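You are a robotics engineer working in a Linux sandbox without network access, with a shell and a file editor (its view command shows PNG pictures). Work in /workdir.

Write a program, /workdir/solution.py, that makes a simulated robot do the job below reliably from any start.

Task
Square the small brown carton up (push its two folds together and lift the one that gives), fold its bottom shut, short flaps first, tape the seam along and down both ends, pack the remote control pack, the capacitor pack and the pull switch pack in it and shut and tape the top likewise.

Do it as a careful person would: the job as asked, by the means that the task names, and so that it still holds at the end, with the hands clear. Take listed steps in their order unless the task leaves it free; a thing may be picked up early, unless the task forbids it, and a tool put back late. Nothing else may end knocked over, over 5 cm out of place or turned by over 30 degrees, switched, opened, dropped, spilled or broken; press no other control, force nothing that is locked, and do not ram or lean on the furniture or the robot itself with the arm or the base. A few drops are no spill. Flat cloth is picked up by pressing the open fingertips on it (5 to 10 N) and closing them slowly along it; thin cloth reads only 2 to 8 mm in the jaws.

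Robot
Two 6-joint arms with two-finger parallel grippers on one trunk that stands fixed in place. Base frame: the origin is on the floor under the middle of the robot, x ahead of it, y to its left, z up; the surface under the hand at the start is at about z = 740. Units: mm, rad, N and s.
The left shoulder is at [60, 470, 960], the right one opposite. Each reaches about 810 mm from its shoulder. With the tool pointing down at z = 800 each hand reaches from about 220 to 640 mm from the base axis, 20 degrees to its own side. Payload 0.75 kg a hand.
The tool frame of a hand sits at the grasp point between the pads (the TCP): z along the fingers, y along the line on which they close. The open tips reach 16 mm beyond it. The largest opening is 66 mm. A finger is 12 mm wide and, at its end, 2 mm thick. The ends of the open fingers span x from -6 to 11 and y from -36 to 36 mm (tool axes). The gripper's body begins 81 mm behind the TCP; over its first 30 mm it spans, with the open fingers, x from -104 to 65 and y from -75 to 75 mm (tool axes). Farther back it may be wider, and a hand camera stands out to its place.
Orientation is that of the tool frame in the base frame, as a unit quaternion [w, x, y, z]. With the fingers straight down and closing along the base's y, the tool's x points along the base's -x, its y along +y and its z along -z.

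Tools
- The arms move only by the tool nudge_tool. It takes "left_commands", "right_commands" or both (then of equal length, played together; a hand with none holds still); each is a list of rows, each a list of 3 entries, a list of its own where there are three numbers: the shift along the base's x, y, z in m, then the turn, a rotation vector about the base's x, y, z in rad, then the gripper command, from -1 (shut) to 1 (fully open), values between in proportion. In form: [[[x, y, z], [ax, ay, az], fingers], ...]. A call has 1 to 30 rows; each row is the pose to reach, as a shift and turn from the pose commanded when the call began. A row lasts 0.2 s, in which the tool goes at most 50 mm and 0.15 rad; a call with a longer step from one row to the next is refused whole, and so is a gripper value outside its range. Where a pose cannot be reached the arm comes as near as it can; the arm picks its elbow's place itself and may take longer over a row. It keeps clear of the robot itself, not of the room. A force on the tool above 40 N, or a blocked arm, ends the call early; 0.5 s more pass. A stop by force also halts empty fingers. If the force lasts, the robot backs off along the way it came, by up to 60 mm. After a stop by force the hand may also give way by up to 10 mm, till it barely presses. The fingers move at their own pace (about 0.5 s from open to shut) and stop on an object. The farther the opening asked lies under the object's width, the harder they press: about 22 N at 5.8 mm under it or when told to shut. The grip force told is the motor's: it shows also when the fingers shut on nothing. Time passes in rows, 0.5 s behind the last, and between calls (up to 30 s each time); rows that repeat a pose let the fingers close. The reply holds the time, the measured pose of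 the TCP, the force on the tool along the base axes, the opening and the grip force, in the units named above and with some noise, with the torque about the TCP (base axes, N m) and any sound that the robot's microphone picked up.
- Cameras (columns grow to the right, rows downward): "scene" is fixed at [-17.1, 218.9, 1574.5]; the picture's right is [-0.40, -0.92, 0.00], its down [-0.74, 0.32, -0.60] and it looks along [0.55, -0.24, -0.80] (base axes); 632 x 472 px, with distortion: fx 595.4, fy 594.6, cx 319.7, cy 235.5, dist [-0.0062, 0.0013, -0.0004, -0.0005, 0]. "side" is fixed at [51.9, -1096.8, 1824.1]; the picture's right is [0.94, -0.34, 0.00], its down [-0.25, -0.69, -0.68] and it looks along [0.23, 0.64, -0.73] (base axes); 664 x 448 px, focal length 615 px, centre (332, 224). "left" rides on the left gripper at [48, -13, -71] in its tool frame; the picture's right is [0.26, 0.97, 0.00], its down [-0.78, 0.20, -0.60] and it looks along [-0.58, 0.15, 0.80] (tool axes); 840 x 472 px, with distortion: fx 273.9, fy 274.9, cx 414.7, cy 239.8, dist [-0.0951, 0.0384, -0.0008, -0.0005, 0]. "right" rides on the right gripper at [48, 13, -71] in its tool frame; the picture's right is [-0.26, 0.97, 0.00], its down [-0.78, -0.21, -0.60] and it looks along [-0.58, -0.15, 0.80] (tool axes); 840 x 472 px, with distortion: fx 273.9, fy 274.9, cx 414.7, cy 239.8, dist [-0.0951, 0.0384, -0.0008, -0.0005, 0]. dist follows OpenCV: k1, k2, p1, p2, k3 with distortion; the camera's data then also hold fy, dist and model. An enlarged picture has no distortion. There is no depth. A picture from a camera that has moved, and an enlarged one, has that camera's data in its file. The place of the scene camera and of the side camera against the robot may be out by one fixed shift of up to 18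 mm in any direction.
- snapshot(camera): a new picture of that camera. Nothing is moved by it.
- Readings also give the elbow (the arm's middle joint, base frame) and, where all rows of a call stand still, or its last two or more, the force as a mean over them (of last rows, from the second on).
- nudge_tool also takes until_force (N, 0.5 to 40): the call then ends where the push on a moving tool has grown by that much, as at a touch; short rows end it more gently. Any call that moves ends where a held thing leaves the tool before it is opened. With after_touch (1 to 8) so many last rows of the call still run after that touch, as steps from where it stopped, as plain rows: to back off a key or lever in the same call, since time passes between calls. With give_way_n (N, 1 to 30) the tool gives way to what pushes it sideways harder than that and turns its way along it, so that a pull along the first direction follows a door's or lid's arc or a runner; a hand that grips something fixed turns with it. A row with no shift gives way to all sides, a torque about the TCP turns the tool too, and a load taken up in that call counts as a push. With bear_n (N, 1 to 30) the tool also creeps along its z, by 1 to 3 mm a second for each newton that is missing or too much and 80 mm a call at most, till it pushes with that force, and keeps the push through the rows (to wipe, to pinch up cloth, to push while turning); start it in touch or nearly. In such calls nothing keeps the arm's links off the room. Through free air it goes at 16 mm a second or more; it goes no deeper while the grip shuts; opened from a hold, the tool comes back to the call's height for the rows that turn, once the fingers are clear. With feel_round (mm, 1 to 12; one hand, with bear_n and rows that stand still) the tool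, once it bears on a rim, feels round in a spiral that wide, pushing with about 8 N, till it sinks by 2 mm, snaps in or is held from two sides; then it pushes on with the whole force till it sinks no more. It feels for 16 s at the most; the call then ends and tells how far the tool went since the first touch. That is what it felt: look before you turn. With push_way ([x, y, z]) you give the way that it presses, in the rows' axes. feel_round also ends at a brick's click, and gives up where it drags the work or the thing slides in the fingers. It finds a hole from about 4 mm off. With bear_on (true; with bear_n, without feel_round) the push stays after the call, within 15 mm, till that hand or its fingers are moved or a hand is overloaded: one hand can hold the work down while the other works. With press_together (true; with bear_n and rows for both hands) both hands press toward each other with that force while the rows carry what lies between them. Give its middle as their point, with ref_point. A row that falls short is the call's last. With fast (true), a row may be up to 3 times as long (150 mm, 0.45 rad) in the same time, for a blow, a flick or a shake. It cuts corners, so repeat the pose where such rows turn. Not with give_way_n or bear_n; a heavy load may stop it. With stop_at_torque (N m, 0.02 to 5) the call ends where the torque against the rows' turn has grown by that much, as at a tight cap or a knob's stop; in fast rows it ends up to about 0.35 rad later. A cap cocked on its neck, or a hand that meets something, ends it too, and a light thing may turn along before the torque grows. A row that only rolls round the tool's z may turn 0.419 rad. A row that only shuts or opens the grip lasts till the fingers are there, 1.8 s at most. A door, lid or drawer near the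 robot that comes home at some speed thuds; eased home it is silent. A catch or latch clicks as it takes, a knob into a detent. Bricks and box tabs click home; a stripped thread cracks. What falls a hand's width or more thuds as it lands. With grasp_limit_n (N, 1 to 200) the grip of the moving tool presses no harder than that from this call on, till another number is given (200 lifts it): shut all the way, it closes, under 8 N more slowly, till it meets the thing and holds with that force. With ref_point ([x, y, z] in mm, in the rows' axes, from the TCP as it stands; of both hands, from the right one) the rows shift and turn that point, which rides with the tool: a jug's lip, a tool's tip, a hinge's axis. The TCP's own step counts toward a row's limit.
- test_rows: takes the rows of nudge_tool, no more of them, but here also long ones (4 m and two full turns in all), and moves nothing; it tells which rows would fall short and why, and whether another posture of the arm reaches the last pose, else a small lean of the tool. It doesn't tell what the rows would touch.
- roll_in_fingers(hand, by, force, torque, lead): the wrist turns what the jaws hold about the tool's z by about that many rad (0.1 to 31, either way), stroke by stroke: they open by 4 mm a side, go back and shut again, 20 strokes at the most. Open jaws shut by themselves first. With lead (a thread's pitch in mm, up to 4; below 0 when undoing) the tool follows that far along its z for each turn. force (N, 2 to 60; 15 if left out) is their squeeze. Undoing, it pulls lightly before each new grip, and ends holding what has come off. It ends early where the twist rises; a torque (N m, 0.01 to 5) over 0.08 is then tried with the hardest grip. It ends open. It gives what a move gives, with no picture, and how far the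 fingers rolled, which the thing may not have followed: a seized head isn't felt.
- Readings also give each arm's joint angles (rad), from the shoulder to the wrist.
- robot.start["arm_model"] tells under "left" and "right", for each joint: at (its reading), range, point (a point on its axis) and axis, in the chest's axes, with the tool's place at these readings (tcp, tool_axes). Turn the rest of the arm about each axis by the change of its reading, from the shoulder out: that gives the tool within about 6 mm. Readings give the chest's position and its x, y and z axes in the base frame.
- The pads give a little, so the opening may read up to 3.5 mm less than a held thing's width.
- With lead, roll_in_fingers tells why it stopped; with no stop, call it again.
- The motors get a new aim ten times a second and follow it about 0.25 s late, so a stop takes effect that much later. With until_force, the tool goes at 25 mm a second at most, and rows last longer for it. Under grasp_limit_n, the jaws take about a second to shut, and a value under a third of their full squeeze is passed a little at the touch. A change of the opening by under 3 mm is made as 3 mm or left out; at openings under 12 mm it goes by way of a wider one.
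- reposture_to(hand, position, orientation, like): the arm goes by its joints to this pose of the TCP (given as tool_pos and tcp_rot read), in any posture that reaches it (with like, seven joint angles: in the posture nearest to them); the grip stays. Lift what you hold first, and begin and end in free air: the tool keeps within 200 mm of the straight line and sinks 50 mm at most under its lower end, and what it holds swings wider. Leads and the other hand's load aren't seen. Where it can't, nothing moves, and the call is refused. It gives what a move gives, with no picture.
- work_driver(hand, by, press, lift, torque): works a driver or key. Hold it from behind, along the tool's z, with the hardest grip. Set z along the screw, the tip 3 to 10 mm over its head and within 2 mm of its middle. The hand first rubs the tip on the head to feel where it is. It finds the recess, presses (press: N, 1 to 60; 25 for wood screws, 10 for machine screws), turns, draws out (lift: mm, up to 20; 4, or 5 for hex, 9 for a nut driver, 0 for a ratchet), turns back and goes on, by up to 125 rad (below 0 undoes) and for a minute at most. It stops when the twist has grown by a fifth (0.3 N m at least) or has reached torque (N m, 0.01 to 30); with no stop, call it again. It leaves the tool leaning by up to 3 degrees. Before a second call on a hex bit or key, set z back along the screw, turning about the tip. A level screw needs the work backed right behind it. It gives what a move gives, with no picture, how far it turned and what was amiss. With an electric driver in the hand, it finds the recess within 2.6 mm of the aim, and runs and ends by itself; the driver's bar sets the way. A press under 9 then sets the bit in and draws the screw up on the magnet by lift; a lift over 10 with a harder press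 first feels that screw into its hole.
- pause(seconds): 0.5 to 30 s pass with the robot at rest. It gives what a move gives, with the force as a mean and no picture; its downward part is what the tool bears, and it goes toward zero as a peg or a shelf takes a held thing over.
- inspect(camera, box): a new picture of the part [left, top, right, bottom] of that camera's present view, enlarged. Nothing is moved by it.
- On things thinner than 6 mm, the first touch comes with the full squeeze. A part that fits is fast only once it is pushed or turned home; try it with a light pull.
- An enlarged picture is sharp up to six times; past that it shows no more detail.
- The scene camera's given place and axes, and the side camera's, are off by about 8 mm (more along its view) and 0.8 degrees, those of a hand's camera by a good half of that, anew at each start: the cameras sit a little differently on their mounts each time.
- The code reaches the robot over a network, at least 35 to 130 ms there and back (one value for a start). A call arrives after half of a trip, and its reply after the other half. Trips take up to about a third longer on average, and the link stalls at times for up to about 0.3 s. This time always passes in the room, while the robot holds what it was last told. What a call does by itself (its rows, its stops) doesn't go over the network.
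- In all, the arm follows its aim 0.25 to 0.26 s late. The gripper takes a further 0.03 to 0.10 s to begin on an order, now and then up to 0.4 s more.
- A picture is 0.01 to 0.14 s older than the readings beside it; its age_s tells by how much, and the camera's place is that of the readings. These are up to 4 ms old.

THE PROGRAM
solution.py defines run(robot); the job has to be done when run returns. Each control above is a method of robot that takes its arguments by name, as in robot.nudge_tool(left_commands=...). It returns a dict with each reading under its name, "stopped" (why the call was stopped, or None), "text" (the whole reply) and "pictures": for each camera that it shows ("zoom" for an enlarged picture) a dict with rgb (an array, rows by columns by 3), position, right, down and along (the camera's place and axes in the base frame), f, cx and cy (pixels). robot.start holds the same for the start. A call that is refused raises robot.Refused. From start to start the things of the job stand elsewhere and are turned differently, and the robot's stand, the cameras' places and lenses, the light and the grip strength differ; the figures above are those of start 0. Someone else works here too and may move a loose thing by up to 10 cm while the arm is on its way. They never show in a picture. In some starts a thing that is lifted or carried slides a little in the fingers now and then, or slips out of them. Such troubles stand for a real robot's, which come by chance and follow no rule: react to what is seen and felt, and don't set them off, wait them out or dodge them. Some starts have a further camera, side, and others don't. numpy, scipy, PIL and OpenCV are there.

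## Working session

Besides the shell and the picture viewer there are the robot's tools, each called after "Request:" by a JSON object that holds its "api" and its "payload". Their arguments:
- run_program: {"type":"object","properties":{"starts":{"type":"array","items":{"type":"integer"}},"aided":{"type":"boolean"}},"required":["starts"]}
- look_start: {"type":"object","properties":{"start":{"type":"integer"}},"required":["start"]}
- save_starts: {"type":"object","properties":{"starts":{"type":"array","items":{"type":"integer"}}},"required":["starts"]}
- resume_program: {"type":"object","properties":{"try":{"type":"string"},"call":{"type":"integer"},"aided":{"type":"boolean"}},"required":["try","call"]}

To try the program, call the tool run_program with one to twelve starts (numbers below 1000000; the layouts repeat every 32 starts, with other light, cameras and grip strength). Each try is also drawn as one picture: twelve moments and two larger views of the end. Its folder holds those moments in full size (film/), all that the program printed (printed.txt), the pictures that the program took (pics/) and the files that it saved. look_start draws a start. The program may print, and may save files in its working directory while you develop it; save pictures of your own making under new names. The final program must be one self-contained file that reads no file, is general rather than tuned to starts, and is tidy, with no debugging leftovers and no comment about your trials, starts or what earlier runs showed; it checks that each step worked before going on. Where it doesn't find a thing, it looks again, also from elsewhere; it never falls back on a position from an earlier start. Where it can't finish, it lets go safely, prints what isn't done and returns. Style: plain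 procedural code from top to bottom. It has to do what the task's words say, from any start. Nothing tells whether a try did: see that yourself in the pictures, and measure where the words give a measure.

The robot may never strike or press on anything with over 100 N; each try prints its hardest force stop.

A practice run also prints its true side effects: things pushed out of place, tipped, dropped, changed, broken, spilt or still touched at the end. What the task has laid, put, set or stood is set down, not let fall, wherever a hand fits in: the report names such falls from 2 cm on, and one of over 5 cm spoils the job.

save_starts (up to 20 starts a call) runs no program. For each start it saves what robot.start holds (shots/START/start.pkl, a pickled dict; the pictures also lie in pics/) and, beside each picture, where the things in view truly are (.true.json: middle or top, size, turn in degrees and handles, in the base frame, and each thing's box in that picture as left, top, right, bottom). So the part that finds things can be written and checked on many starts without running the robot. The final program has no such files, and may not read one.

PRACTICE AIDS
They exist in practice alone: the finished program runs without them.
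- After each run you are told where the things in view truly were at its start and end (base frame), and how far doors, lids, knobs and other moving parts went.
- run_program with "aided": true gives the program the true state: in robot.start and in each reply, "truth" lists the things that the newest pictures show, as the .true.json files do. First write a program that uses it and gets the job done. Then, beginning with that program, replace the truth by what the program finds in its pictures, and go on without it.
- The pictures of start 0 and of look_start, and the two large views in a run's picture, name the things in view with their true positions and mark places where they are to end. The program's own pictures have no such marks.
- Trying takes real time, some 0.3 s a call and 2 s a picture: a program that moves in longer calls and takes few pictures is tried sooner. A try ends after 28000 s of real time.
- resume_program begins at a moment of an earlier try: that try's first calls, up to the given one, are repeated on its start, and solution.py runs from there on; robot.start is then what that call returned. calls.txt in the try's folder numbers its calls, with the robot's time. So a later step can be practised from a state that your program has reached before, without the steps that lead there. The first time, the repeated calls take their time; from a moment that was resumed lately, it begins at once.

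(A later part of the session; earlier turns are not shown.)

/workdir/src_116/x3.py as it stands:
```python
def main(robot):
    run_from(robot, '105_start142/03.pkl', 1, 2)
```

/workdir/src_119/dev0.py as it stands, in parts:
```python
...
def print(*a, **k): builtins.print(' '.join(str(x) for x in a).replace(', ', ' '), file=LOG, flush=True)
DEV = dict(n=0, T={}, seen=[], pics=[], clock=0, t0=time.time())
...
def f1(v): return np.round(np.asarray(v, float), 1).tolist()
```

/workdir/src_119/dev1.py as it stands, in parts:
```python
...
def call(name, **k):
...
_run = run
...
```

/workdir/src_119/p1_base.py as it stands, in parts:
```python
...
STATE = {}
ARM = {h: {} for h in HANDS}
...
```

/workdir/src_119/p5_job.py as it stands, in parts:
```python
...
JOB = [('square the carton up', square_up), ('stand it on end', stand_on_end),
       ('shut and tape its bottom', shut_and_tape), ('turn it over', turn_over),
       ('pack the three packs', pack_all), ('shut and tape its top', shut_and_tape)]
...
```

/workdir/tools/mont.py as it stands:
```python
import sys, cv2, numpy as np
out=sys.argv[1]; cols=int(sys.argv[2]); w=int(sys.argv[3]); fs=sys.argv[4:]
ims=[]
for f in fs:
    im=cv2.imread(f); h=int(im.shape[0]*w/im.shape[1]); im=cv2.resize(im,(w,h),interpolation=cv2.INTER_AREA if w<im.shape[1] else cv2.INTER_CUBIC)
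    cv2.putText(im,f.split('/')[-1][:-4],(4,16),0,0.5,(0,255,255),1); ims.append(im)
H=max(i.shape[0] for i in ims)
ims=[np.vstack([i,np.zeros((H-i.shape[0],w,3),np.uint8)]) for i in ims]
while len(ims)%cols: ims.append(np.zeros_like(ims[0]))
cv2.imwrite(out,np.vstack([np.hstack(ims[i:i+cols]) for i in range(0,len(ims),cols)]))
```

View /tmp/t.png

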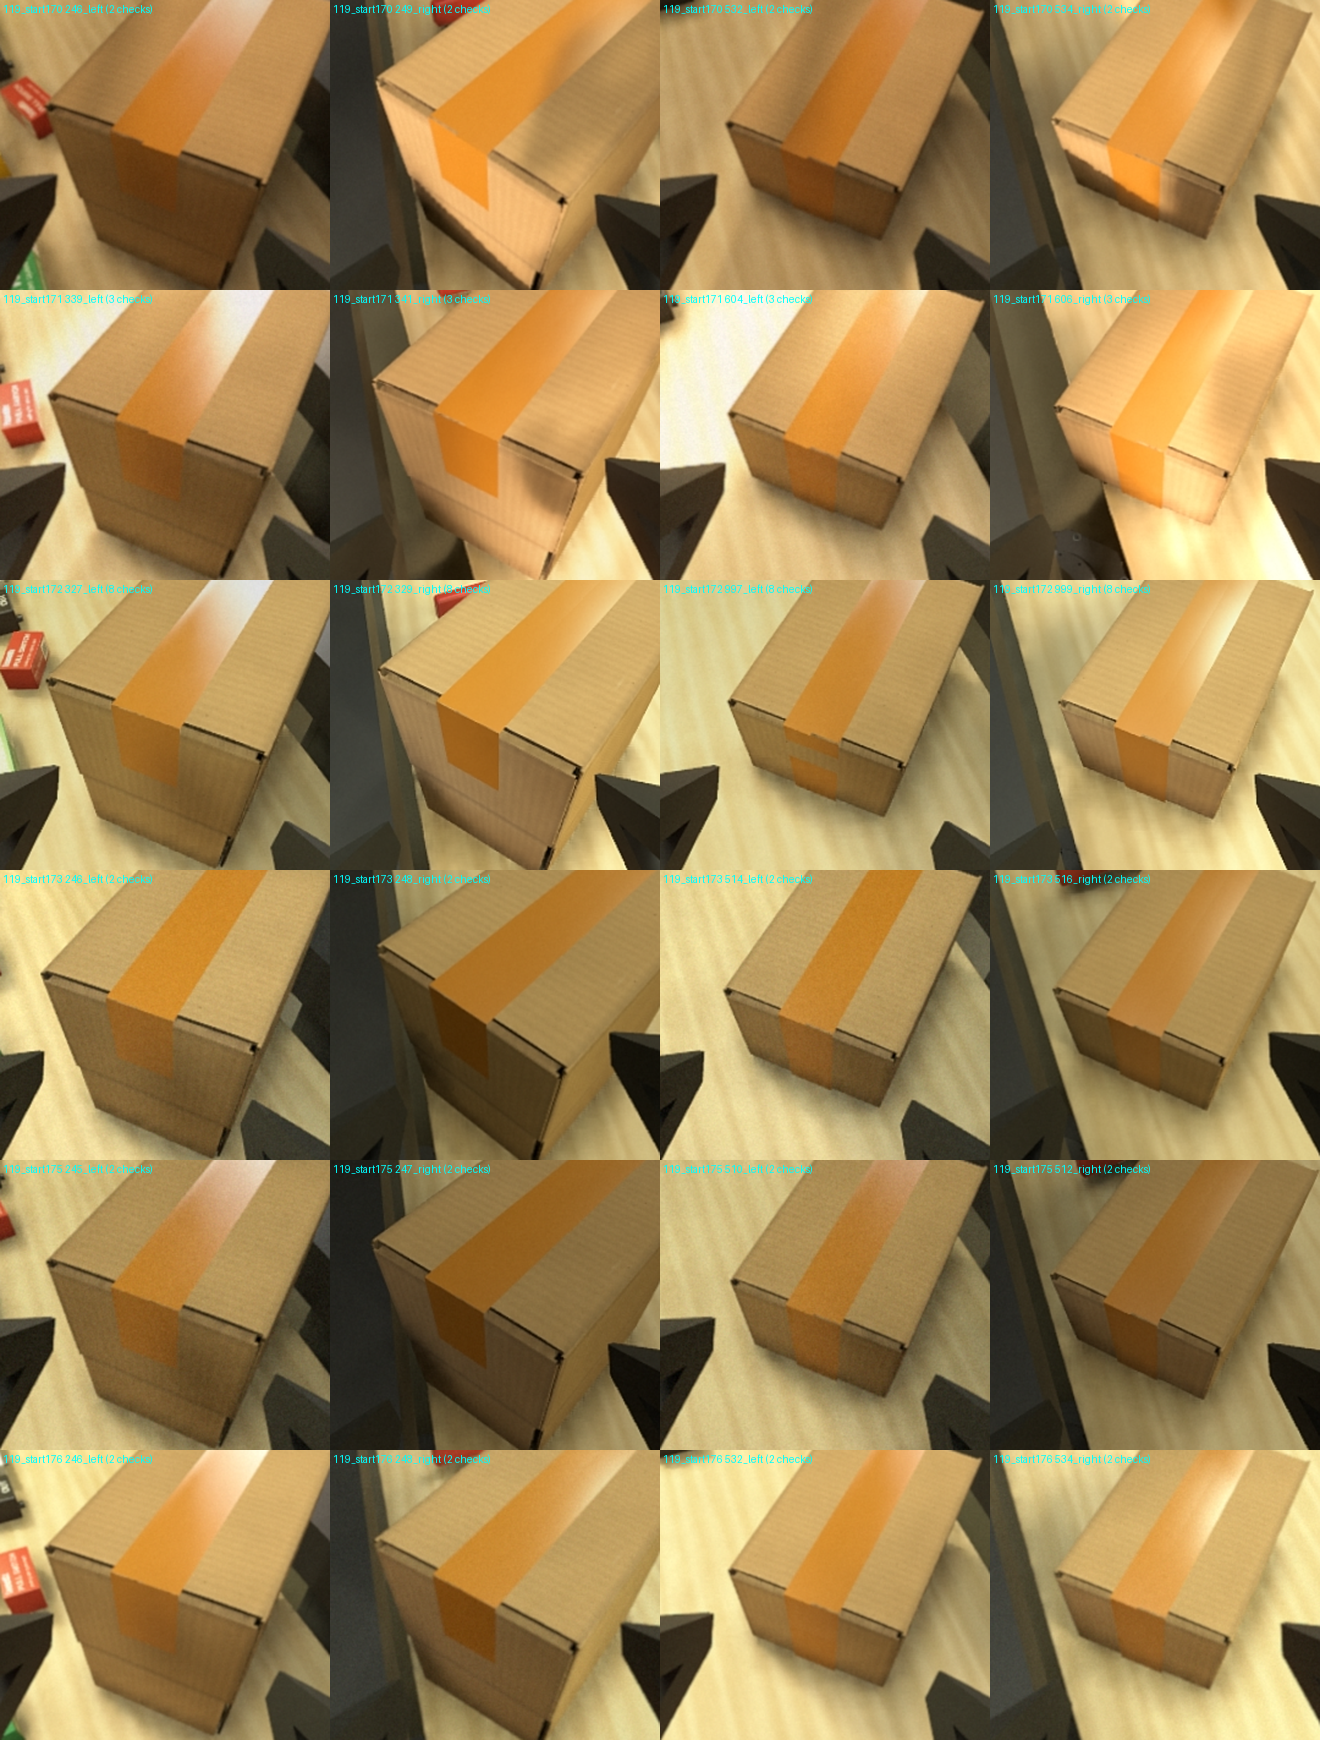

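```bash
cd /workdir; ls runs/119_start172/pics | grep png | sort -n | awk -F_ '$1>=230' | tr '\n' ' '; echo; grep -n "" runs/119_start172/calls.txt | sed -n '500,600p' | cut -d: -f2 | awk '{printf "%s:%s:%s ", $1,$2,substr($4,1,3)}'
```

```text
242_left.png 244_right.png 247_left.png 249_right.png 263_left.png 265_left.png 267_left.png 269_left.png 273_left.png 280_left.png 283_left.png 323_left.png 325_right.png 327_left.png 329_right.png 336_left.png 338_right.png 353_left.png 356_right.png 371_left.png 374_right.png 388_left.png 392_right.png 405_left.png 408_right.png 423_left.png 426_right.png 430_right.png 445_left.png 448_right.png 450_right.png 454_right.png 470_left.png 473_right.png 475_right.png 478_right.png 491_left.png 495_right.png 497_right.png 511_left.png 514_right.png 528_left.png 531_right.png 546_left.png 548_left.png 550_left.png 552_left.png 557_left.png 563_left.png 567_left.png 604_left.png 606_right.png 608_left.png 610_right.png 624_left.png 626_left.png 628_left.png 630_left.png 635_left.png 641_left.png 644_left.png 681_left.png 684_right.png 686_left.png 688_right.png 701_left.png 703_left.png 705_left.png 707_left.png 712_left.png 719_left.png 723_left.png 764_left.png 766_right.png 768_left.png 770_right.png 783_left.png 785_left.png 787_left.png 789_left.png 794_left.png 800_left.png 804_left.png 841_left.png 843_right.png 845_left.png 847_right.png 860_left.png 862_left.png 864_left.png 866_left.png 870_left.png 876_left.png 879_left.png 915_left.png 917_right.png 919_left.png 921_right.png 935_left.png 937_left.png 939_left.png 941_left.png 946_left.png 953_left.png 956_left.png 993_left.png 995_right.png 997_left.png 999_right.png 
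500:967.8:nud 501:971.2:rep 502:972.5:nud 503:973.2:nud 504:973.3:sna 505:975.2:nud 506:977.8:nud 507:980.9:nud 508:982.3:nud 509:983.9:nud 510:984.0:sna 511:990.7:nud 512:995.0:nud 513:995.0:sna 514:996.5:nud 515:997.2:nud 516:998.9:nud 517:1001.5:nud 518:1003.3:nud 519:1005.6:nud 520:1008.6:nud 521:1015.2:nud 522:1016.7:nud 523:1021.1:nud 524:1026.8:nud 525:1028.4:nud 526:1029.6:nud 527:1030.8:nud 528:1032.0:nud 529:1033.6:nud 530:1034.6:nud 531:1036.0:nud 532:1037.6:nud 533:1039.2:nud 534:1042.5:nud 535:1044.9:nud 536:1046.3:nud 537:1047.5:nud 538:1048.3:nud 539:1051.5:nud 540:1052.5:nud 541:1058.9:nud 542:1060.5:nud 543:1063.2:nud 544:1066.8:nud 545:1069.4:nud 546:1071.0:nud 547:1072.0:nud 548:1075.4:rep 549:1075.5:sna 550:1077.4:rep 551:1077.5:sna 552:1080.5:rep 553:1080.6:sna 554:1082.3:rep 555:1082.3:sna 556:1083.6:nud 557:1086.1:rep 558:1087.3:nud 559:1089.8:rep 560:1091.1:nud 561:1091.9:nud 562:1093.8:nud 563:1097.1:nud 564:1098.9:nud 565:1101.1:nud 566:1102.7:nud 567:1105.4:rep 568:1105.4:sna 569:1107.0:rep 570:1107.1:sna 571:1110.0:rep 572:1110.0:sna 573:1111.8:rep 574:1111.8:sna 575:1114.5:nud 576:1118.0:rep 577:1119.2:nud 578:1120.0:nud 579:1120.1:sna 580:1122.0:nud 581:1124.6:nud 582:1127.6:nud 583:1129.0:nud 584:1130.6:nud 585:1130.7:sna 586:1137.2:nud 587:1141.8:nud 588:1141.9:sna 589:1143.3:nud 590:1144.1:nud 591:1145.7:nud 592:1148.4:nud 593:1150.2:nud 594:1152.5:nud 595:1155.6:nud 596:1162.2:nud 597:1163.6:nud 598:1167.8:nud 599:1173.5:nud 600:1175.1:nud 
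```

```bash
cd /workdir; python - <<'E'
from PIL import Image, ImageDraw
import numpy as np
P='runs/119_start172/pics/'
ns=['247_left','249_right','327_left','329_right','608_left','610_right','686_left','688_right','768_left','770_right','845_left','847_right','919_left','921_right','997_left','999_right']
W=Image.new('RGB',(4*400,4*350))
for i,n in enumerate(ns):
    im=Image.open(P+n+'.png').convert('RGB').crop((415-135,20,415+135,257)).resize((400,350),Image.LANCZOS)
    ImageDraw.Draw(im).text((3,3),n,fill=(0,255,255)); W.paste(im,(400*(i%4),350*(i//4)))
W.save('/tmp/m.png')
E
cat src/x3.py; cat src/dev0.py 2>/dev/null | head -60; ls src
```

```text
def main(robot):
    def before():
        for h in HANDS:
            hold_still(h); ARM[h]['grip'] = 1.0; park(h)
        expect(); STATE['last_held'] = V(520, 0, 900); del STATE['things']['remote control pack']
    run_from(robot, '117_start164/18.pkl', 4, 5, before)
# ---- dev hooks (not in the final program)
import builtins, pickle, time, copy
LOG = open('log.txt', 'w')
def print(*a, **k): builtins.print(' '.join(str(x) for x in a).replace(', ', ' '), file=LOG, flush=True)
DEV = dict(n=0, T={}, seen=[], pics=[], clock=0, t0=time.time())
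def _short(n): return n.replace('small brown carton', 'c').replace(' flap', '')
def _truth(r):
    if 'truth' in r:
        for t in r['truth']: DEV['T'][_short(t['name'])] = t
        DEV['seen'] = [_short(t['name']) for t in r['truth']]
    if 'clock' in r: DEV['clock'] = r['clock']
_call = call
def call(name, **k):
    r = _call(name, **k); DEV['n'] += 1; _truth(r)
    if r.get('stopped'): print('   STOP', DEV['n'], str(r['stopped'])[:100])
    for l in r['text'].split('\n'):
        if l.startswith('heard') and l.replace('rip', '').replace('snap', '').strip(', ') != 'heard:': print('   ', DEV['n'], l)
    if name in ('snapshot', 'inspect'):
        pic = next(iter(r['pictures'].values()))
        DEV['pics'].append(dict(n=DEV['n'], cam=k['camera'], meta={a: b for a, b in pic.items() if a != 'rgb'}, arms=copy.deepcopy(ARM), T=dict(DEV['T']), seen=DEV['seen'], tag=DEV.get('tag'), step=DEV.get('step'), gauge=DEV.get('gauge'), state=copy.deepcopy({a: b for a, b in STATE.items() if a not in ('robot', 'views', 'troubles')})))
    return r
def dump(): pickle.dump(DEV['pics'], open('pics.pkl', 'wb'))
def mark(name):
    pickle.dump((ARM, {k: v for k, v in STATE.items() if k != 'robot'}, {k: v for k, v in DEV.items() if k != 'pics'}), open(name + '.pkl', 'wb')); dump()
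    print('MARK', name, 'call', DEV['n'], 't', round(DEV['clock']), 'real', round(time.time() - DEV['t0']))
def resume(robot, f):
    a, s, d = pickle.load(open('/workdir/runs/' + f, 'rb'))
    for h in HANDS: ARM[h].update(a[h])
    STATE.update(s, robot=robot); DEV.update(d, t0=time.time())
    if 'left_tool_pos' in robot.start: take_readings(robot.start)
def f0(v): return np.round(np.asarray(v, float)).astype(int).tolist()
def f1(v): return np.round(np.asarray(v, float), 1).tolist()
dev0.py
dev1.py
p1_base.py
p2_vision.py
p3_steps.py
p4_tape.py
p5_job.py
x1.py
x10.py
x11.py
x2.py
x3.py
x4.py
x5.py
x6.py
x7.py
x8.py
x9.py
```

View /tmp/m.png

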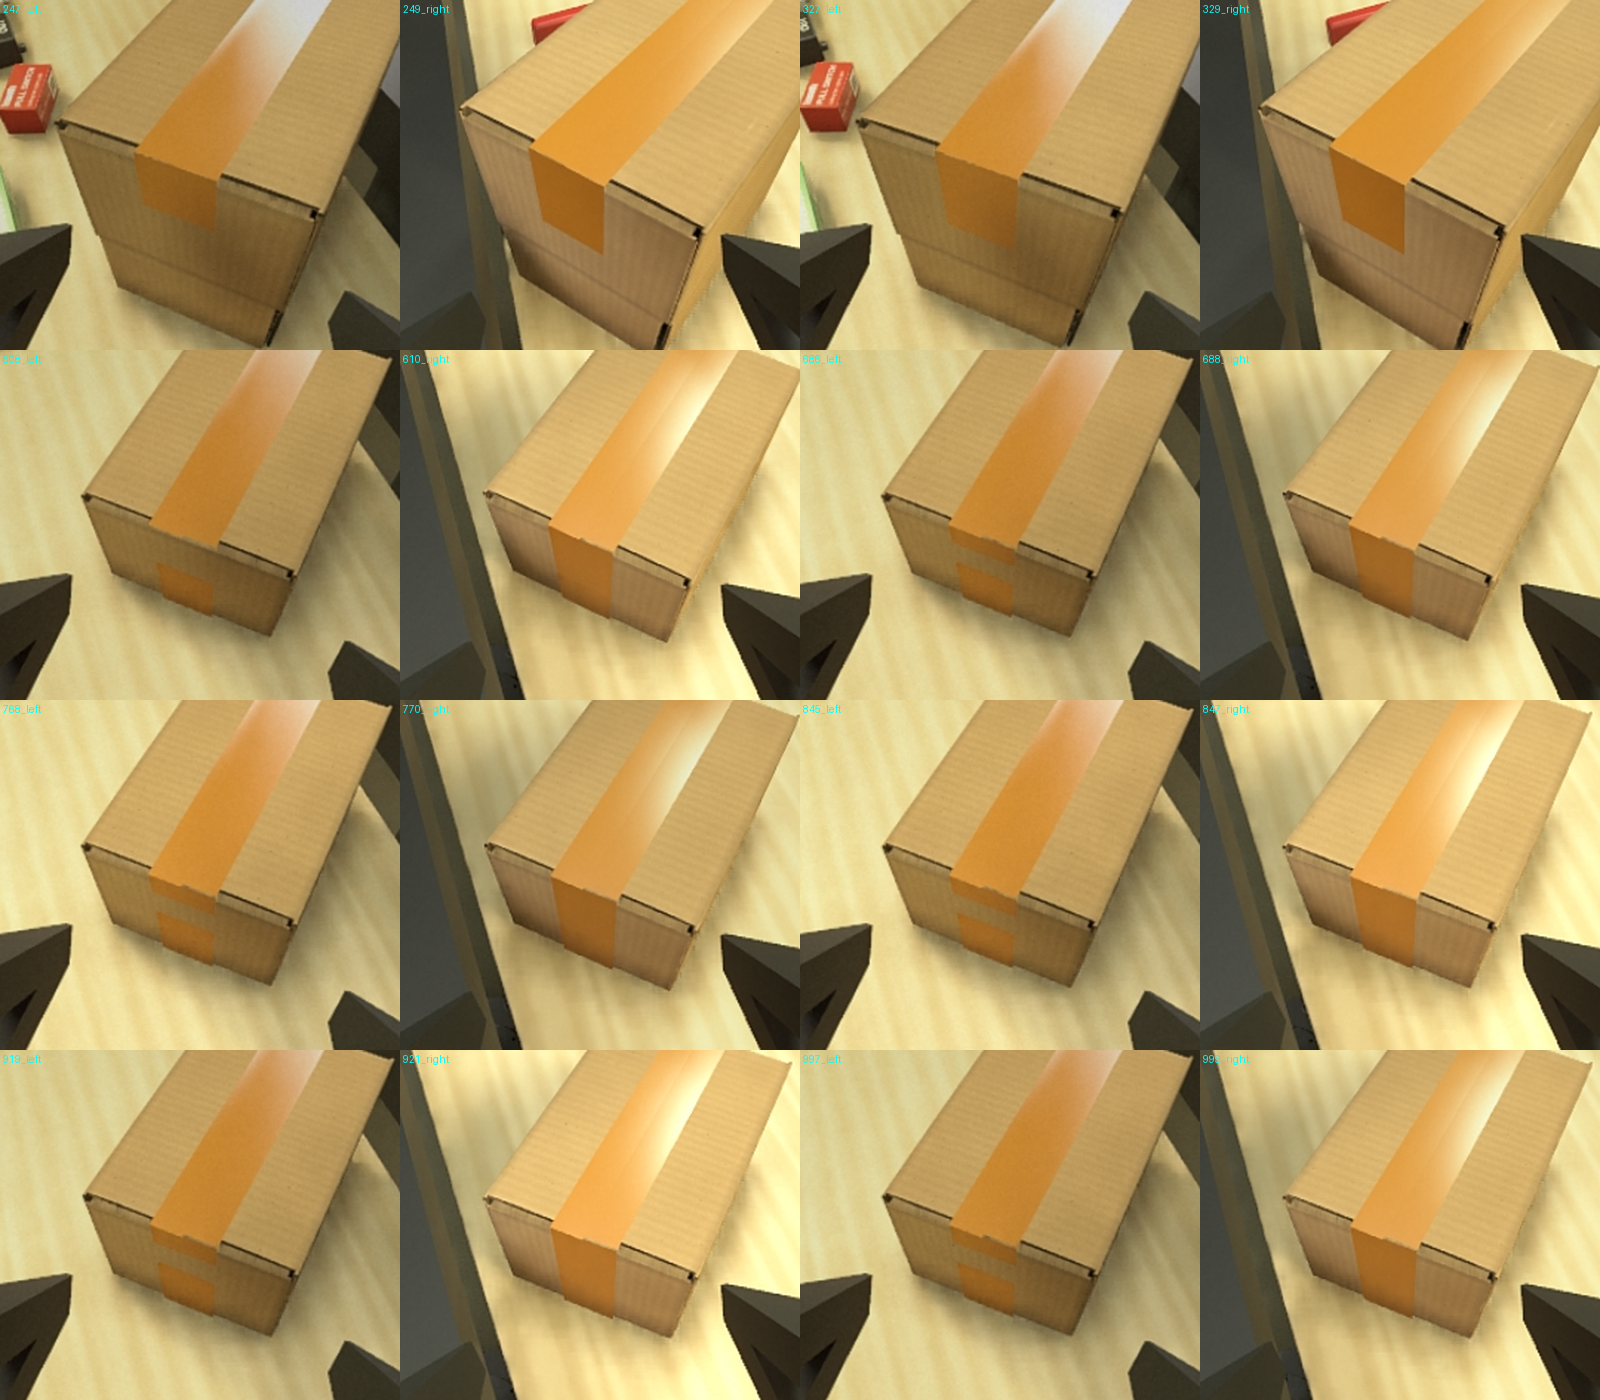

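```bash
cd /workdir; cat tools/far.py; cat tools/lat2.py | head -40; cat src/x10.py | head -30; cat tools/b.sh; cat /tmp/dall.txt
```

```text
import sys,re,glob
for d in sorted(sum([glob.glob('/workdir/runs/%s*'%a) for a in sys.argv[1:]],[])):
    try: ends=[l.split()[-1] for l in open(d+'/log.txt') if 'end +' in l]
    except: continue
    passes=[];on=False
    for l in open(d+'/trace.txt'):
        m=re.search(r'rol\[([^]]*)\] b(\S+)',l)
        if m and re.search('tape',l.split()[2]):
            s=int(m[1].split()[0])
            if 95<s<150 and int(m[1].split()[2])<80:
                if not on: passes.append([])
                on=True
                passes[-1].append((m[1].replace(' ',','),' '.join(re.findall('rip|snap',l))))
            else: on=False
    print(d.split('/')[-1])
    for i,p in enumerate(passes):
        print('  ',(ends[i] if i<len(ends) else '?').ljust(14),' | '.join('%s%s'%(a,' '+c if c else '') for a,c in p))
"""true lateral of the roller less the attempt's aside, per station"""
import sys,re,glob,pickle,numpy as np,collections
rows=[]
for d in sorted(sum([glob.glob('/workdir/runs/%s*'%a) for a in sys.argv[1:]],[])):
    L=open(d+'/log.txt').read().split('\n'); T=open(d+'/trace.txt').read().split('\n')
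    marks=[(int(l.split()[3]),l) for l in L if re.match(r'\d+ [a-z_]+ call',l)]
    for (c,l),(c2,_) in zip(marks,marks[1:]):
        if 'run_tape' not in l: continue
        aside=int(l.split()[-1]); P=[]
        for t in T:
            m=re.search(r'^(\d+) \d+ (\S+) .* z(\d+) rol\[([^]]*)\] b(\S+) pry(\S+) mod\[([^]]*)\]',t)
            if m and c<int(m[1])<=c2: P.append((m[2],int(m[3]),*map(int,m[4].split()),*map(int,m[7].split())))
        def first(f): return next(((p[3]-aside,p[6]-aside) for p in P if f(p)),(np.nan,np.nan))
        st=[first(lambda p:'near' in p[0] and p[2]>-135 and p[4]<15),first(lambda p:'near' in p[0] and 30<p[4]<65 and p[2]>-135),first(lambda p:'near' in p[0] and p[4]>70),first(lambda p:'along' in p[0]),first(lambda p:'along' in p[0] and p[2]>40),first(lambda p:'far' in p[0]),first(lambda p:'far' in p[0] and p[4]<46 and p[2]<130),first(lambda p:'far' in p[0] and p[4]<20)]
        rows.append((d.split('/')[-1],P[0][1]<830,np.array(st)))
print('stations: near low, near high, over corner, top -80, top 70, top 100, far high, far low')
for top in (False,True):
    A=np.array([r[2] for r in rows if r[1]==top])
    print('top' if top else 'bottom',len(A)); print(' true',np.nanmean(A[:,:,0],0).round(1),'sd',np.nanstd(A[:,:,0],0).round(1)); print(' model',np.nanmean(A[:,:,1],0).round(1),'sd',np.nanstd(A[:,:,1],0).round(1)); print(' true-model',np.nanmean(A[:,:,0]-A[:,:,1],0).round(1),'sd',np.nanstd(A[:,:,0]-A[:,:,1],0).round(1))
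    print(' min',np.nanmin(A[:,:,0],0),'max',np.nanmax(A[:,:,0],0))
if '-v' in sys.argv:
    for r in rows: print(r[0],'TB'[not r[1]],r[2][:,0])
_call2 = call
def call(name, **k):
    import sys
    r = _call2(name, **k); f = sys._getframe(1); line = None
    while f and line is None:
        if f.f_code.co_name == 'open_carton': line = f.f_lineno - f.f_code.co_firstlineno
        f = f.f_back
    if line and name == 'nudge_tool':
        t = true_carton() if DEV['T'] else None
        s = '  o+%d' % line
        for h in HANDS:
            a = ARM[h]; q = a['p'] + a['R'] @ HEEL; c = a['p'] + a['R'] @ FRONT_CORNER
            s += ' %s y%.1f heel%.1f F%s' % (h[0], c[1], q[2] - TABLE, f0(a['force'][1:]))
        if t: s += ' sq%.0f y%.0f' % (t['square'], t['fit'][1])
        builtins.print(s.replace(', ', ' ') + (' STOP' if r['stopped'] else ''), file=OPEN, flush=True)
    return r
OPEN = open('open.txt', 'w')
def main(robot):
    del JOB[1:]
    _run(robot)
#!/bin/bash
# b.sh files... : dev build = src/p*.py + dev0 + files
cd /workdir; cat src/p[0-9]_*.py src/dev0.py "$@" > solution.py; python3 -m py_compile solution.py && echo ok
```

```bash
cd /workdir; P=runs/119_start172/pics; python tools/mont.py /tmp/m.png 3 620 $P/563_left.png $P/567_left.png $P/644_left.png $P/723_left.png $(ls runs/119_start173/pics/*_left.png | sort -V | tail -3 | head -1) $(ls runs/119_start175/pics/*_left.png | sort -V | tail -3 | head -1)
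```

```text
(no output)
```

View /tmp/m.png

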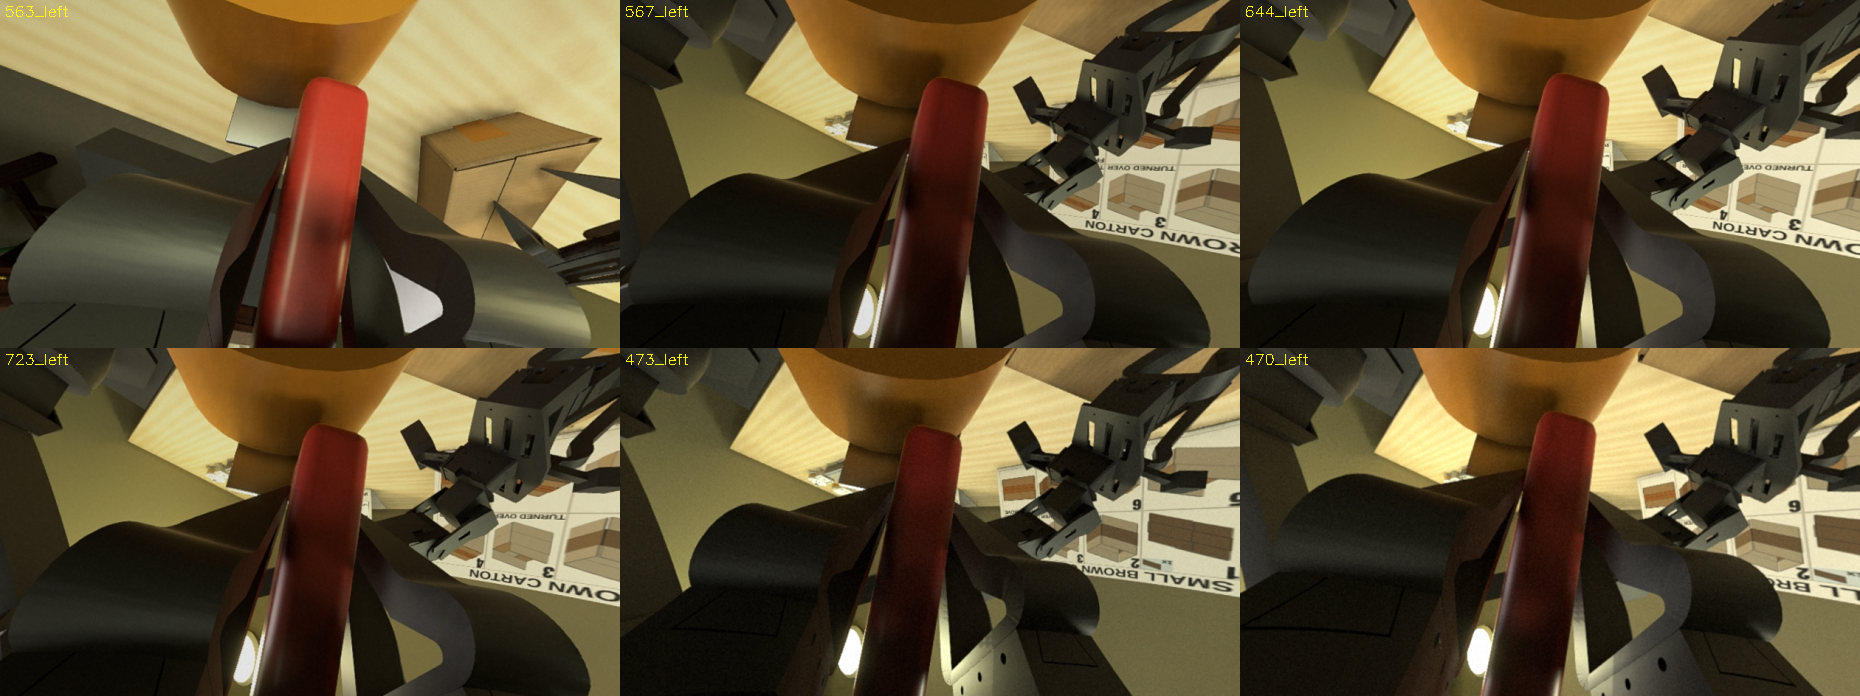

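```bash
cd /workdir; cat > src/x12.py <<'E'
_run_tape2 = run_tape
def run_tape(*a):
    DEV['passes'] = DEV.get('passes', 0) + 1
    r = call('pause', seconds=.5); print('    grip', r['left_gripper_force'], r['left_opening'], 'offsets', f1(np.degrees(ARM['left']['offset'])))
    return _run_tape2(*a)
_work_till = work_till
def work_till(done, act, what, tries=4):
    return _work_till(done, act, what, 2 if what == 'tape the seam' and STATE['carton']['kind'][1] else tries)
def main(robot):
    del JOB[4]
    _run(robot)
E
tools/b.sh src/dev1.py src/x12.py; sleep 200; cat /tmp/dall.txt
```

```text
ok
```

Request:
{"api": "run_program", "payload": {"starts": [172,171,42,204], "aided": true}}

```text
start 172: the program ran to its end; ended at 1354 s after 679 calls; force stops 0; side effects: none; picture: runs/120_start172/film.png
truly, at the start (base frame, mm): small brown carton middle [414.0, 132.0, 742.0], turned -106.0 degrees; remote control pack middle [558.0, -71.0, 755.0], turned -90.0 degrees; small brown carton inside top [372.0, 144.0, 818.0], turned -106.0 degrees; capacitor pack middle [596.0, -249.0, 759.0], turned -61.0 degrees; pull switch pack middle [483.0, -245.0, 757.0], turned -115.0 degrees; small brown carton back wall middle [373.0, -12.0, 751.0], turned to 178.0 degrees (shut 90.0, open 0.0); small brown carton back bottom flap middle [287.0, 12.0, 751.0], turned to 0.0 degrees (shut 90.0, open 0.0); small brown carton back top flap middle [458.0, -37.0, 751.0], turned to 0.0 degrees (shut 90.0, open 0.0); small brown carton left bottom flap middle [343.0, 189.0, 748.0], turned to 0.0 degrees (shut 90.0, open 0.0); small brown carton front bottom flap middle [329.0, 156.0, 742.0], turned to 0.0 degrees (shut 90.0, open 0.0); small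 brown carton left wall middle [424.0, 165.0, 748.0], turned to 2.0 degrees (shut 90.0, open 0.0); small brown carton left top flap middle [506.0, 142.0, 748.0], turned to 0.0 degrees (shut 90.0, open 0.0); small brown carton front top flap middle [500.0, 107.0, 742.0], turned to 0.0 degrees (shut 90.0, open 0.0); red tape gun middle [419.0, 377.0, 769.0], turned 11.0 degrees
truly, at the end (base frame, mm): small brown carton middle [403.0, -55.0, 792.0], turned -138.0 degrees; remote control pack middle [558.0, -71.0, 755.0], turned -90.0 degrees; small brown carton inside top [352.0, 2.0, 748.0], turned -138.0 degrees; capacitor pack middle [596.0, -249.0, 759.0], turned -61.0 degrees; pull switch pack middle [483.0, -245.0, 757.0], turned -115.0 degrees; red tape gun middle [418.0, 377.0, 769.0], turned 11.0 degrees; small brown carton right top flap middle [297.0, -47.0, 838.0], turned to 91.5 degrees (shut 90.0, open 0.0); small brown carton left top flap middle [407.0, 52.0, 838.0], turned to 91.4 degrees (shut 90.0, open 0.0); small brown carton right wall middle [269.0, -72.0, 792.0], turned to 90.2 degrees (shut 90.0, open 0.0); small brown carton front top flap middle [378.0, -27.0, 843.0], turned to 90.4 degrees (shut 90.0, open 0.0); small brown carton back top flap middle [327.0, 31.0, 843.0], turned to 90.4 degrees (shut 90.0, open 0.0); small brown carton back wall middle [301.0, 60.0, 792.0], turned to 89.8 degrees (shut 90.0, open 0.0); small brown carton left wall middle [435.0, 77.0, 792.0], turned to 90.2 degrees (shut 90.0, open 0.0); small brown carton left bottom flap middle [407.0, 52.0, 745.0], turned to 89.7 degrees (shut 90.0, open 0.0); small brown carton front bottom flap middle [378.0, -27.0, 742.0], turned to 90.0 degrees (shut 90.0, open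 0.0); small brown carton back bottom flap middle [327.0, 31.0, 742.0], turned to 90.0 degrees (shut 90.0, open 0.0)
truly, parts that move: small brown carton back wall turns from 90 (shut) to 0 (open) degrees: 178 at the start, 45 to 178 on the way, 89.8 at the end; small brown carton back bottom flap turns from 90 (shut) to 0 (open) degrees: 0 at the start, 0 to 90.4 on the way, 90 at the end; small brown carton back top flap turns from 90 (shut) to 0 (open) degrees: 0 at the start, -0.9 to 90.6 on the way, 90.4 at the end; small brown carton left bottom flap turns from 90 (shut) to 0 (open) degrees: 0 at the start, -3.5 to 140.9 on the way, 89.7 at the end; small brown carton front bottom flap turns from 90 (shut) to 0 (open) degrees: 0 at the start, 0 to 90.4 on the way, 90 at the end; small brown carton left wall turns from 90 (shut) to 0 (open) degrees: 2 at the start, 2 to 135 on the way, 90.2 at the end; small brown carton left top flap turns from 90 (shut) to 0 (open) degrees: 0 at the start, -2.7 to 140.6 on the way, 91.4 at the end; small brown carton front top flap turns from 90 (shut) to 0 (open) degrees: 0 at the start, -3.6 to 90.5 on the way, 90.4 at the end

start 171: the program ran to its end; ended at 1053 s after 532 calls; force stops 0; side effects: none; picture: runs/120_start171/film.png
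truly, at the start (base frame, mm): small brown carton middle [413.0, 215.0, 742.0], turned -91.0 degrees; remote control pack middle [607.0, 71.0, 755.0], turned -99.0 degrees; small brown carton inside top [368.0, 216.0, 818.0], turned -91.0 degrees; capacitor pack middle [608.0, -130.0, 759.0], turned -96.0 degrees; pull switch pack middle [509.0, -156.0, 757.0], turned -96.0 degrees; red tape gun middle [456.0, 459.0, 769.0], turned 9.0 degrees; small brown carton left wall middle [414.0, 250.0, 748.0], turned to 2.0 degrees (shut 90.0, open 0.0); small brown carton left top flap middle [499.0, 249.0, 748.0], turned to 0.0 degrees (shut 90.0, open 0.0); small brown carton left bottom flap middle [329.0, 252.0, 748.0], turned to 0.0 degrees (shut 90.0, open 0.0); small brown carton front top flap middle [502.0, 213.0, 742.0], turned to 0.0 degrees (shut 90.0, open 0.0); small brown carton front bottom flap middle [324.0, 217.0, 742.0], turned to 0.0 degrees (shut 90.0, open 0.0); small brown carton back wall middle [410.0, 65.0, 751.0], turned to 178.0 degrees (shut 90.0, open 0.0); small brown carton back top flap middle [499.0, 64.0, 751.0], turned to 0.0 degrees (shut 90.0, open 0.0); small brown carton back bottom flap middle [321.0, 67.0, 751.0], turned to 0.0 degrees (shut 90.0, open 0.0); carton leaflet middle [784.0, 137.0, 873.0], turned -86.0 degrees
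truly, at the end (base frame, mm): small brown carton middle [413.0, -54.0, 792.0], turned -138.0 degrees; remote control pack middle [607.0, 71.0, 755.0], turned -99.0 degrees; small brown carton inside top [361.0, 3.0, 748.0], turned -138.0 degrees; capacitor pack middle [608.0, -130.0, 759.0], turned -96.0 degrees; pull switch pack middle [509.0, -156.0, 757.0], turned -96.0 degrees; small brown carton right top flap middle [305.0, -47.0, 839.0], turned to 90.0 degrees (shut 90.0, open 0.0); red tape gun middle [453.0, 458.0, 769.0], turned 10.0 degrees; small brown carton left top flap middle [415.0, 52.0, 839.0], turned to 90.0 degrees (shut 90.0, open 0.0); small brown carton back top flap middle [333.0, 30.0, 843.0], turned to 90.3 degrees (shut 90.0, open 0.0); small brown carton right wall middle [277.0, -73.0, 792.0], turned to 89.1 degrees (shut 90.0, open 0.0); small brown carton back wall middle [307.0, 58.0, 792.0], turned to 90.9 degrees (shut 90.0, open 0.0); small brown carton front top flap middle [387.0, -25.0, 843.0], turned to 90.3 degrees (shut 90.0, open 0.0); small brown carton left wall middle [442.0, 78.0, 792.0], turned to 89.1 degrees (shut 90.0, open 0.0); small brown carton left bottom flap middle [415.0, 52.0, 745.0], turned to 89.7 degrees (shut 90.0, open 0.0); small brown carton back bottom flap middle [333.0, 30.0, 742.0], turned to 90.0 degrees (shut 90.0, open 0.0); small brown carton front bottom flap middle [387.0, -25.0, 742.0], turned to 90.0 degrees (shut 90.0, open 0.0)
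truly, parts that move: small brown carton left wall turns from 90 (shut) to 0 (open) degrees: 2 at the start, 2 to 135 on the way, 89.1 at the end; small brown carton left top flap turns from 90 (shut) to 0 (open) degrees: 0 at the start, -3.1 to 140.6 on the way, 90 at the end; small brown carton left bottom flap turns from 90 (shut) to 0 (open) degrees: 0 at the start, -1.3 to 141.3 on the way, 89.7 at the end; small brown carton front top flap turns from 90 (shut) to 0 (open) degrees: 0 at the start, -2.8 to 90.4 on the way, 90.3 at the end; small brown carton front bottom flap turns from 90 (shut) to 0 (open) degrees: 0 at the start, -1.5 to 90.4 on the way, 90 at the end; small brown carton back wall turns from 90 (shut) to 0 (open) degrees: 178 at the start, 45 to 178 on the way, 90.9 at the end; small brown carton back top flap turns from 90 (shut) to 0 (open) degrees: 0 at the start, -0.6 to 90.4 on the way, 90.3 at the end; small brown carton back bottom flap turns from 90 (shut) to 0 (open) degrees: 0 at the start, -1.5 to 90.3 on the way, 90 at the end

start 42: the program ran to its end; ended at 723 s after 371 calls; force stops 0; side effects: none; picture: runs/120_start42/film.png
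truly, at the start (base frame, mm): small brown carton middle [329.0, 128.0, 742.0], turned -81.0 degrees; remote control pack middle [557.0, 46.0, 755.0], turned -95.0 degrees; small brown carton inside top [285.0, 120.0, 818.0], turned -81.0 degrees; capacitor pack middle [559.0, -139.0, 759.0], turned -79.0 degrees; pull switch pack middle [468.0, -195.0, 757.0], turned -74.0 degrees; small brown carton back wall middle [352.0, -20.0, 751.0], turned to 178.0 degrees (shut 90.0, open 0.0); small brown carton back bottom flap middle [265.0, -35.0, 751.0], turned to 0.0 degrees (shut 90.0, open 0.0); small brown carton back top flap middle [440.0, -6.0, 751.0], turned to 0.0 degrees (shut 90.0, open 0.0); small brown carton left wall middle [323.0, 162.0, 748.0], turned to 2.0 degrees (shut 90.0, open 0.0); small brown carton left top flap middle [407.0, 176.0, 748.0], turned to 0.0 degrees (shut 90.0, open 0.0); small brown carton front top flap middle [416.0, 142.0, 742.0], turned to 0.0 degrees (shut 90.0, open 0.0); small brown carton left bottom flap middle [239.0, 149.0, 748.0], turned to 0.0 degrees (shut 90.0, open 0.0); red tape gun middle [403.0, 417.0, 769.0], turned 19.0 degrees; small brown carton front bottom flap middle [241.0, 113.0, 742.0], turned to 0.0 degrees (shut 90.0, open 0.0)
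truly, at the end (base frame, mm): small brown carton middle [406.0, -55.0, 792.0], turned -139.0 degrees; remote control pack middle [557.0, 46.0, 755.0], turned -95.0 degrees; small brown carton inside top [355.0, 2.0, 748.0], turned -139.0 degrees; capacitor pack middle [559.0, -139.0, 759.0], turned -79.0 degrees; pull switch pack middle [468.0, -195.0, 757.0], turned -74.0 degrees; red tape gun middle [401.0, 415.0, 769.0], turned 20.0 degrees; small brown carton right top flap middle [299.0, -46.0, 838.0], turned to 91.9 degrees (shut 90.0, open 0.0); small brown carton left top flap middle [410.0, 51.0, 838.0], turned to 92.0 degrees (shut 90.0, open 0.0); small brown carton back top flap middle [329.0, 31.0, 843.0], turned to 90.4 degrees (shut 90.0, open 0.0); small brown carton right wall middle [270.0, -72.0, 792.0], turned to 89.5 degrees (shut 90.0, open 0.0); small brown carton front top flap middle [380.0, -27.0, 843.0], turned to 90.5 degrees (shut 90.0, open 0.0); small brown carton back wall middle [303.0, 59.0, 792.0], turned to 90.5 degrees (shut 90.0, open 0.0); small brown carton left wall middle [438.0, 76.0, 792.0], turned to 89.5 degrees (shut 90.0, open 0.0); small brown carton left bottom flap middle [410.0, 51.0, 745.0], turned to 89.7 degrees (shut 90.0, open 0.0); blue plug middle [604.0, -408.0, 746.0], turned 179.0 degrees; small brown carton back bottom flap middle [329.0, 31.0, 742.0], turned to 90.0 degrees (shut 90.0, open 0.0)
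truly, parts that move: small brown carton back wall turns from 90 (shut) to 0 (open) degrees: 178 at the start, 45 to 178 on the way, 90.5 at the end; small brown carton back bottom flap turns from 90 (shut) to 0 (open) degrees: 0 at the start, -0.2 to 90.4 on the way, 90 at the end; small brown carton back top flap turns from 90 (shut) to 0 (open) degrees: 0 at the start, -0.2 to 90.5 on the way, 90.4 at the end; small brown carton left wall turns from 90 (shut) to 0 (open) degrees: 2 at the start, 2 to 135 on the way, 89.5 at the end; small brown carton left top flap turns from 90 (shut) to 0 (open) degrees: 0 at the start, -2.3 to 140.5 on the way, 92 at the end; small brown carton front top flap turns from 90 (shut) to 0 (open) degrees: 0 at the start, -4.1 to 90.5 on the way, 90.5 at the end; small brown carton left bottom flap turns from 90 (shut) to 0 (open) degrees: 0 at the start, -6.4 to 141.2 on the way, 89.7 at the end; small brown carton front bottom flap turns from 90 (shut) to 0 (open) degrees: 0 at the start, -0.4 to 90.4 on the way, 90 at the end

start 204: the program ran to its end; ended at 757 s after 369 calls; force stops 0; side effects: none; picture: runs/120_start204/film.png
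truly, at the start (base frame, mm): small brown carton middle [414.0, 132.0, 742.0], turned -106.0 degrees; remote control pack middle [558.0, -71.0, 755.0], turned -90.0 degrees; small brown carton inside top [372.0, 144.0, 818.0], turned -106.0 degrees; capacitor pack middle [596.0, -249.0, 759.0], turned -61.0 degrees; pull switch pack middle [483.0, -245.0, 757.0], turned -115.0 degrees; small brown carton left bottom flap middle [343.0, 189.0, 748.0], turned to 0.0 degrees (shut 90.0, open 0.0); small brown carton left wall middle [424.0, 165.0, 748.0], turned to 2.0 degrees (shut 90.0, open 0.0); small brown carton front bottom flap middle [329.0, 156.0, 742.0], turned to 0.0 degrees (shut 90.0, open 0.0); small brown carton left top flap middle [506.0, 142.0, 748.0], turned to 0.0 degrees (shut 90.0, open 0.0); small brown carton back wall middle [373.0, -12.0, 751.0], turned to 178.0 degrees (shut 90.0, open 0.0); small brown carton front top flap middle [500.0, 107.0, 742.0], turned to 0.0 degrees (shut 90.0, open 0.0); small brown carton back bottom flap middle [287.0, 12.0, 751.0], turned to 0.0 degrees (shut 90.0, open 0.0); red tape gun middle [419.0, 377.0, 769.0], turned 11.0 degrees; small brown carton back top flap middle [458.0, -37.0, 751.0], turned to 0.0 degrees (shut 90.0, open 0.0); carton leaflet middle [732.0, 72.0, 873.0], turned -93.0 degrees
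truly, at the end (base frame, mm): small brown carton middle [398.0, -55.0, 792.0], turned -139.0 degrees; remote control pack middle [558.0, -71.0, 755.0], turned -90.0 degrees; small brown carton inside top [347.0, 3.0, 748.0], turned -139.0 degrees; capacitor pack middle [596.0, -249.0, 759.0], turned -61.0 degrees; pull switch pack middle [483.0, -245.0, 757.0], turned -115.0 degrees; red tape gun middle [415.0, 376.0, 769.0], turned 12.0 degrees; small brown carton right top flap middle [292.0, -46.0, 838.0], turned to 92.3 degrees (shut 90.0, open 0.0); small brown carton right wall middle [263.0, -71.0, 792.0], turned to 89.7 degrees (shut 90.0, open 0.0); small brown carton front top flap middle [373.0, -26.0, 843.0], turned to 90.5 degrees (shut 90.0, open 0.0); small brown carton left top flap middle [403.0, 51.0, 838.0], turned to 92.4 degrees (shut 90.0, open 0.0); small brown carton back top flap middle [322.0, 32.0, 843.0], turned to 90.5 degrees (shut 90.0, open 0.0); small brown carton back wall middle [296.0, 60.0, 792.0], turned to 90.3 degrees (shut 90.0, open 0.0); small brown carton left wall middle [431.0, 77.0, 792.0], turned to 89.7 degrees (shut 90.0, open 0.0); small brown carton left bottom flap middle [403.0, 51.0, 745.0], turned to 89.7 degrees (shut 90.0, open 0.0); small brown carton front bottom flap middle [373.0, -26.0, 742.0], turned to 90.0 degrees (shut 90.0, open 0.0); small brown carton back bottom flap middle [322.0, 32.0, 742.0], turned to 90.0 degrees (shut 90.0, open 0.0)
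truly, parts that move: small brown carton left bottom flap turns from 90 (shut) to 0 (open) degrees: 0 at the start, 0 to 140.9 on the way, 89.7 at the end; small brown carton left wall turns from 90 (shut) to 0 (open) degrees: 2 at the start, 2 to 135 on the way, 89.7 at the end; small brown carton front bottom flap turns from 90 (shut) to 0 (open) degrees: 0 at the start, -1.5 to 90.4 on the way, 90 at the end; small brown carton left top flap turns from 90 (shut) to 0 (open) degrees: 0 at the start, -2.8 to 140.5 on the way, 92.4 at the end; small brown carton back wall turns from 90 (shut) to 0 (open) degrees: 178 at the start, 45 to 178 on the way, 90.3 at the end; small brown carton front top flap turns from 90 (shut) to 0 (open) degrees: 0 at the start, -4.1 to 90.5 on the way, 90.5 at the end; small brown carton back bottom flap turns from 90 (shut) to 0 (open) degrees: 0 at the start, -2.2 to 90.4 on the way, 90 at the end; small brown carton back top flap turns from 90 (shut) to 0 (open) degrees: 0 at the start, -0.9 to 90.6 on the way, 90.5 at the end
```

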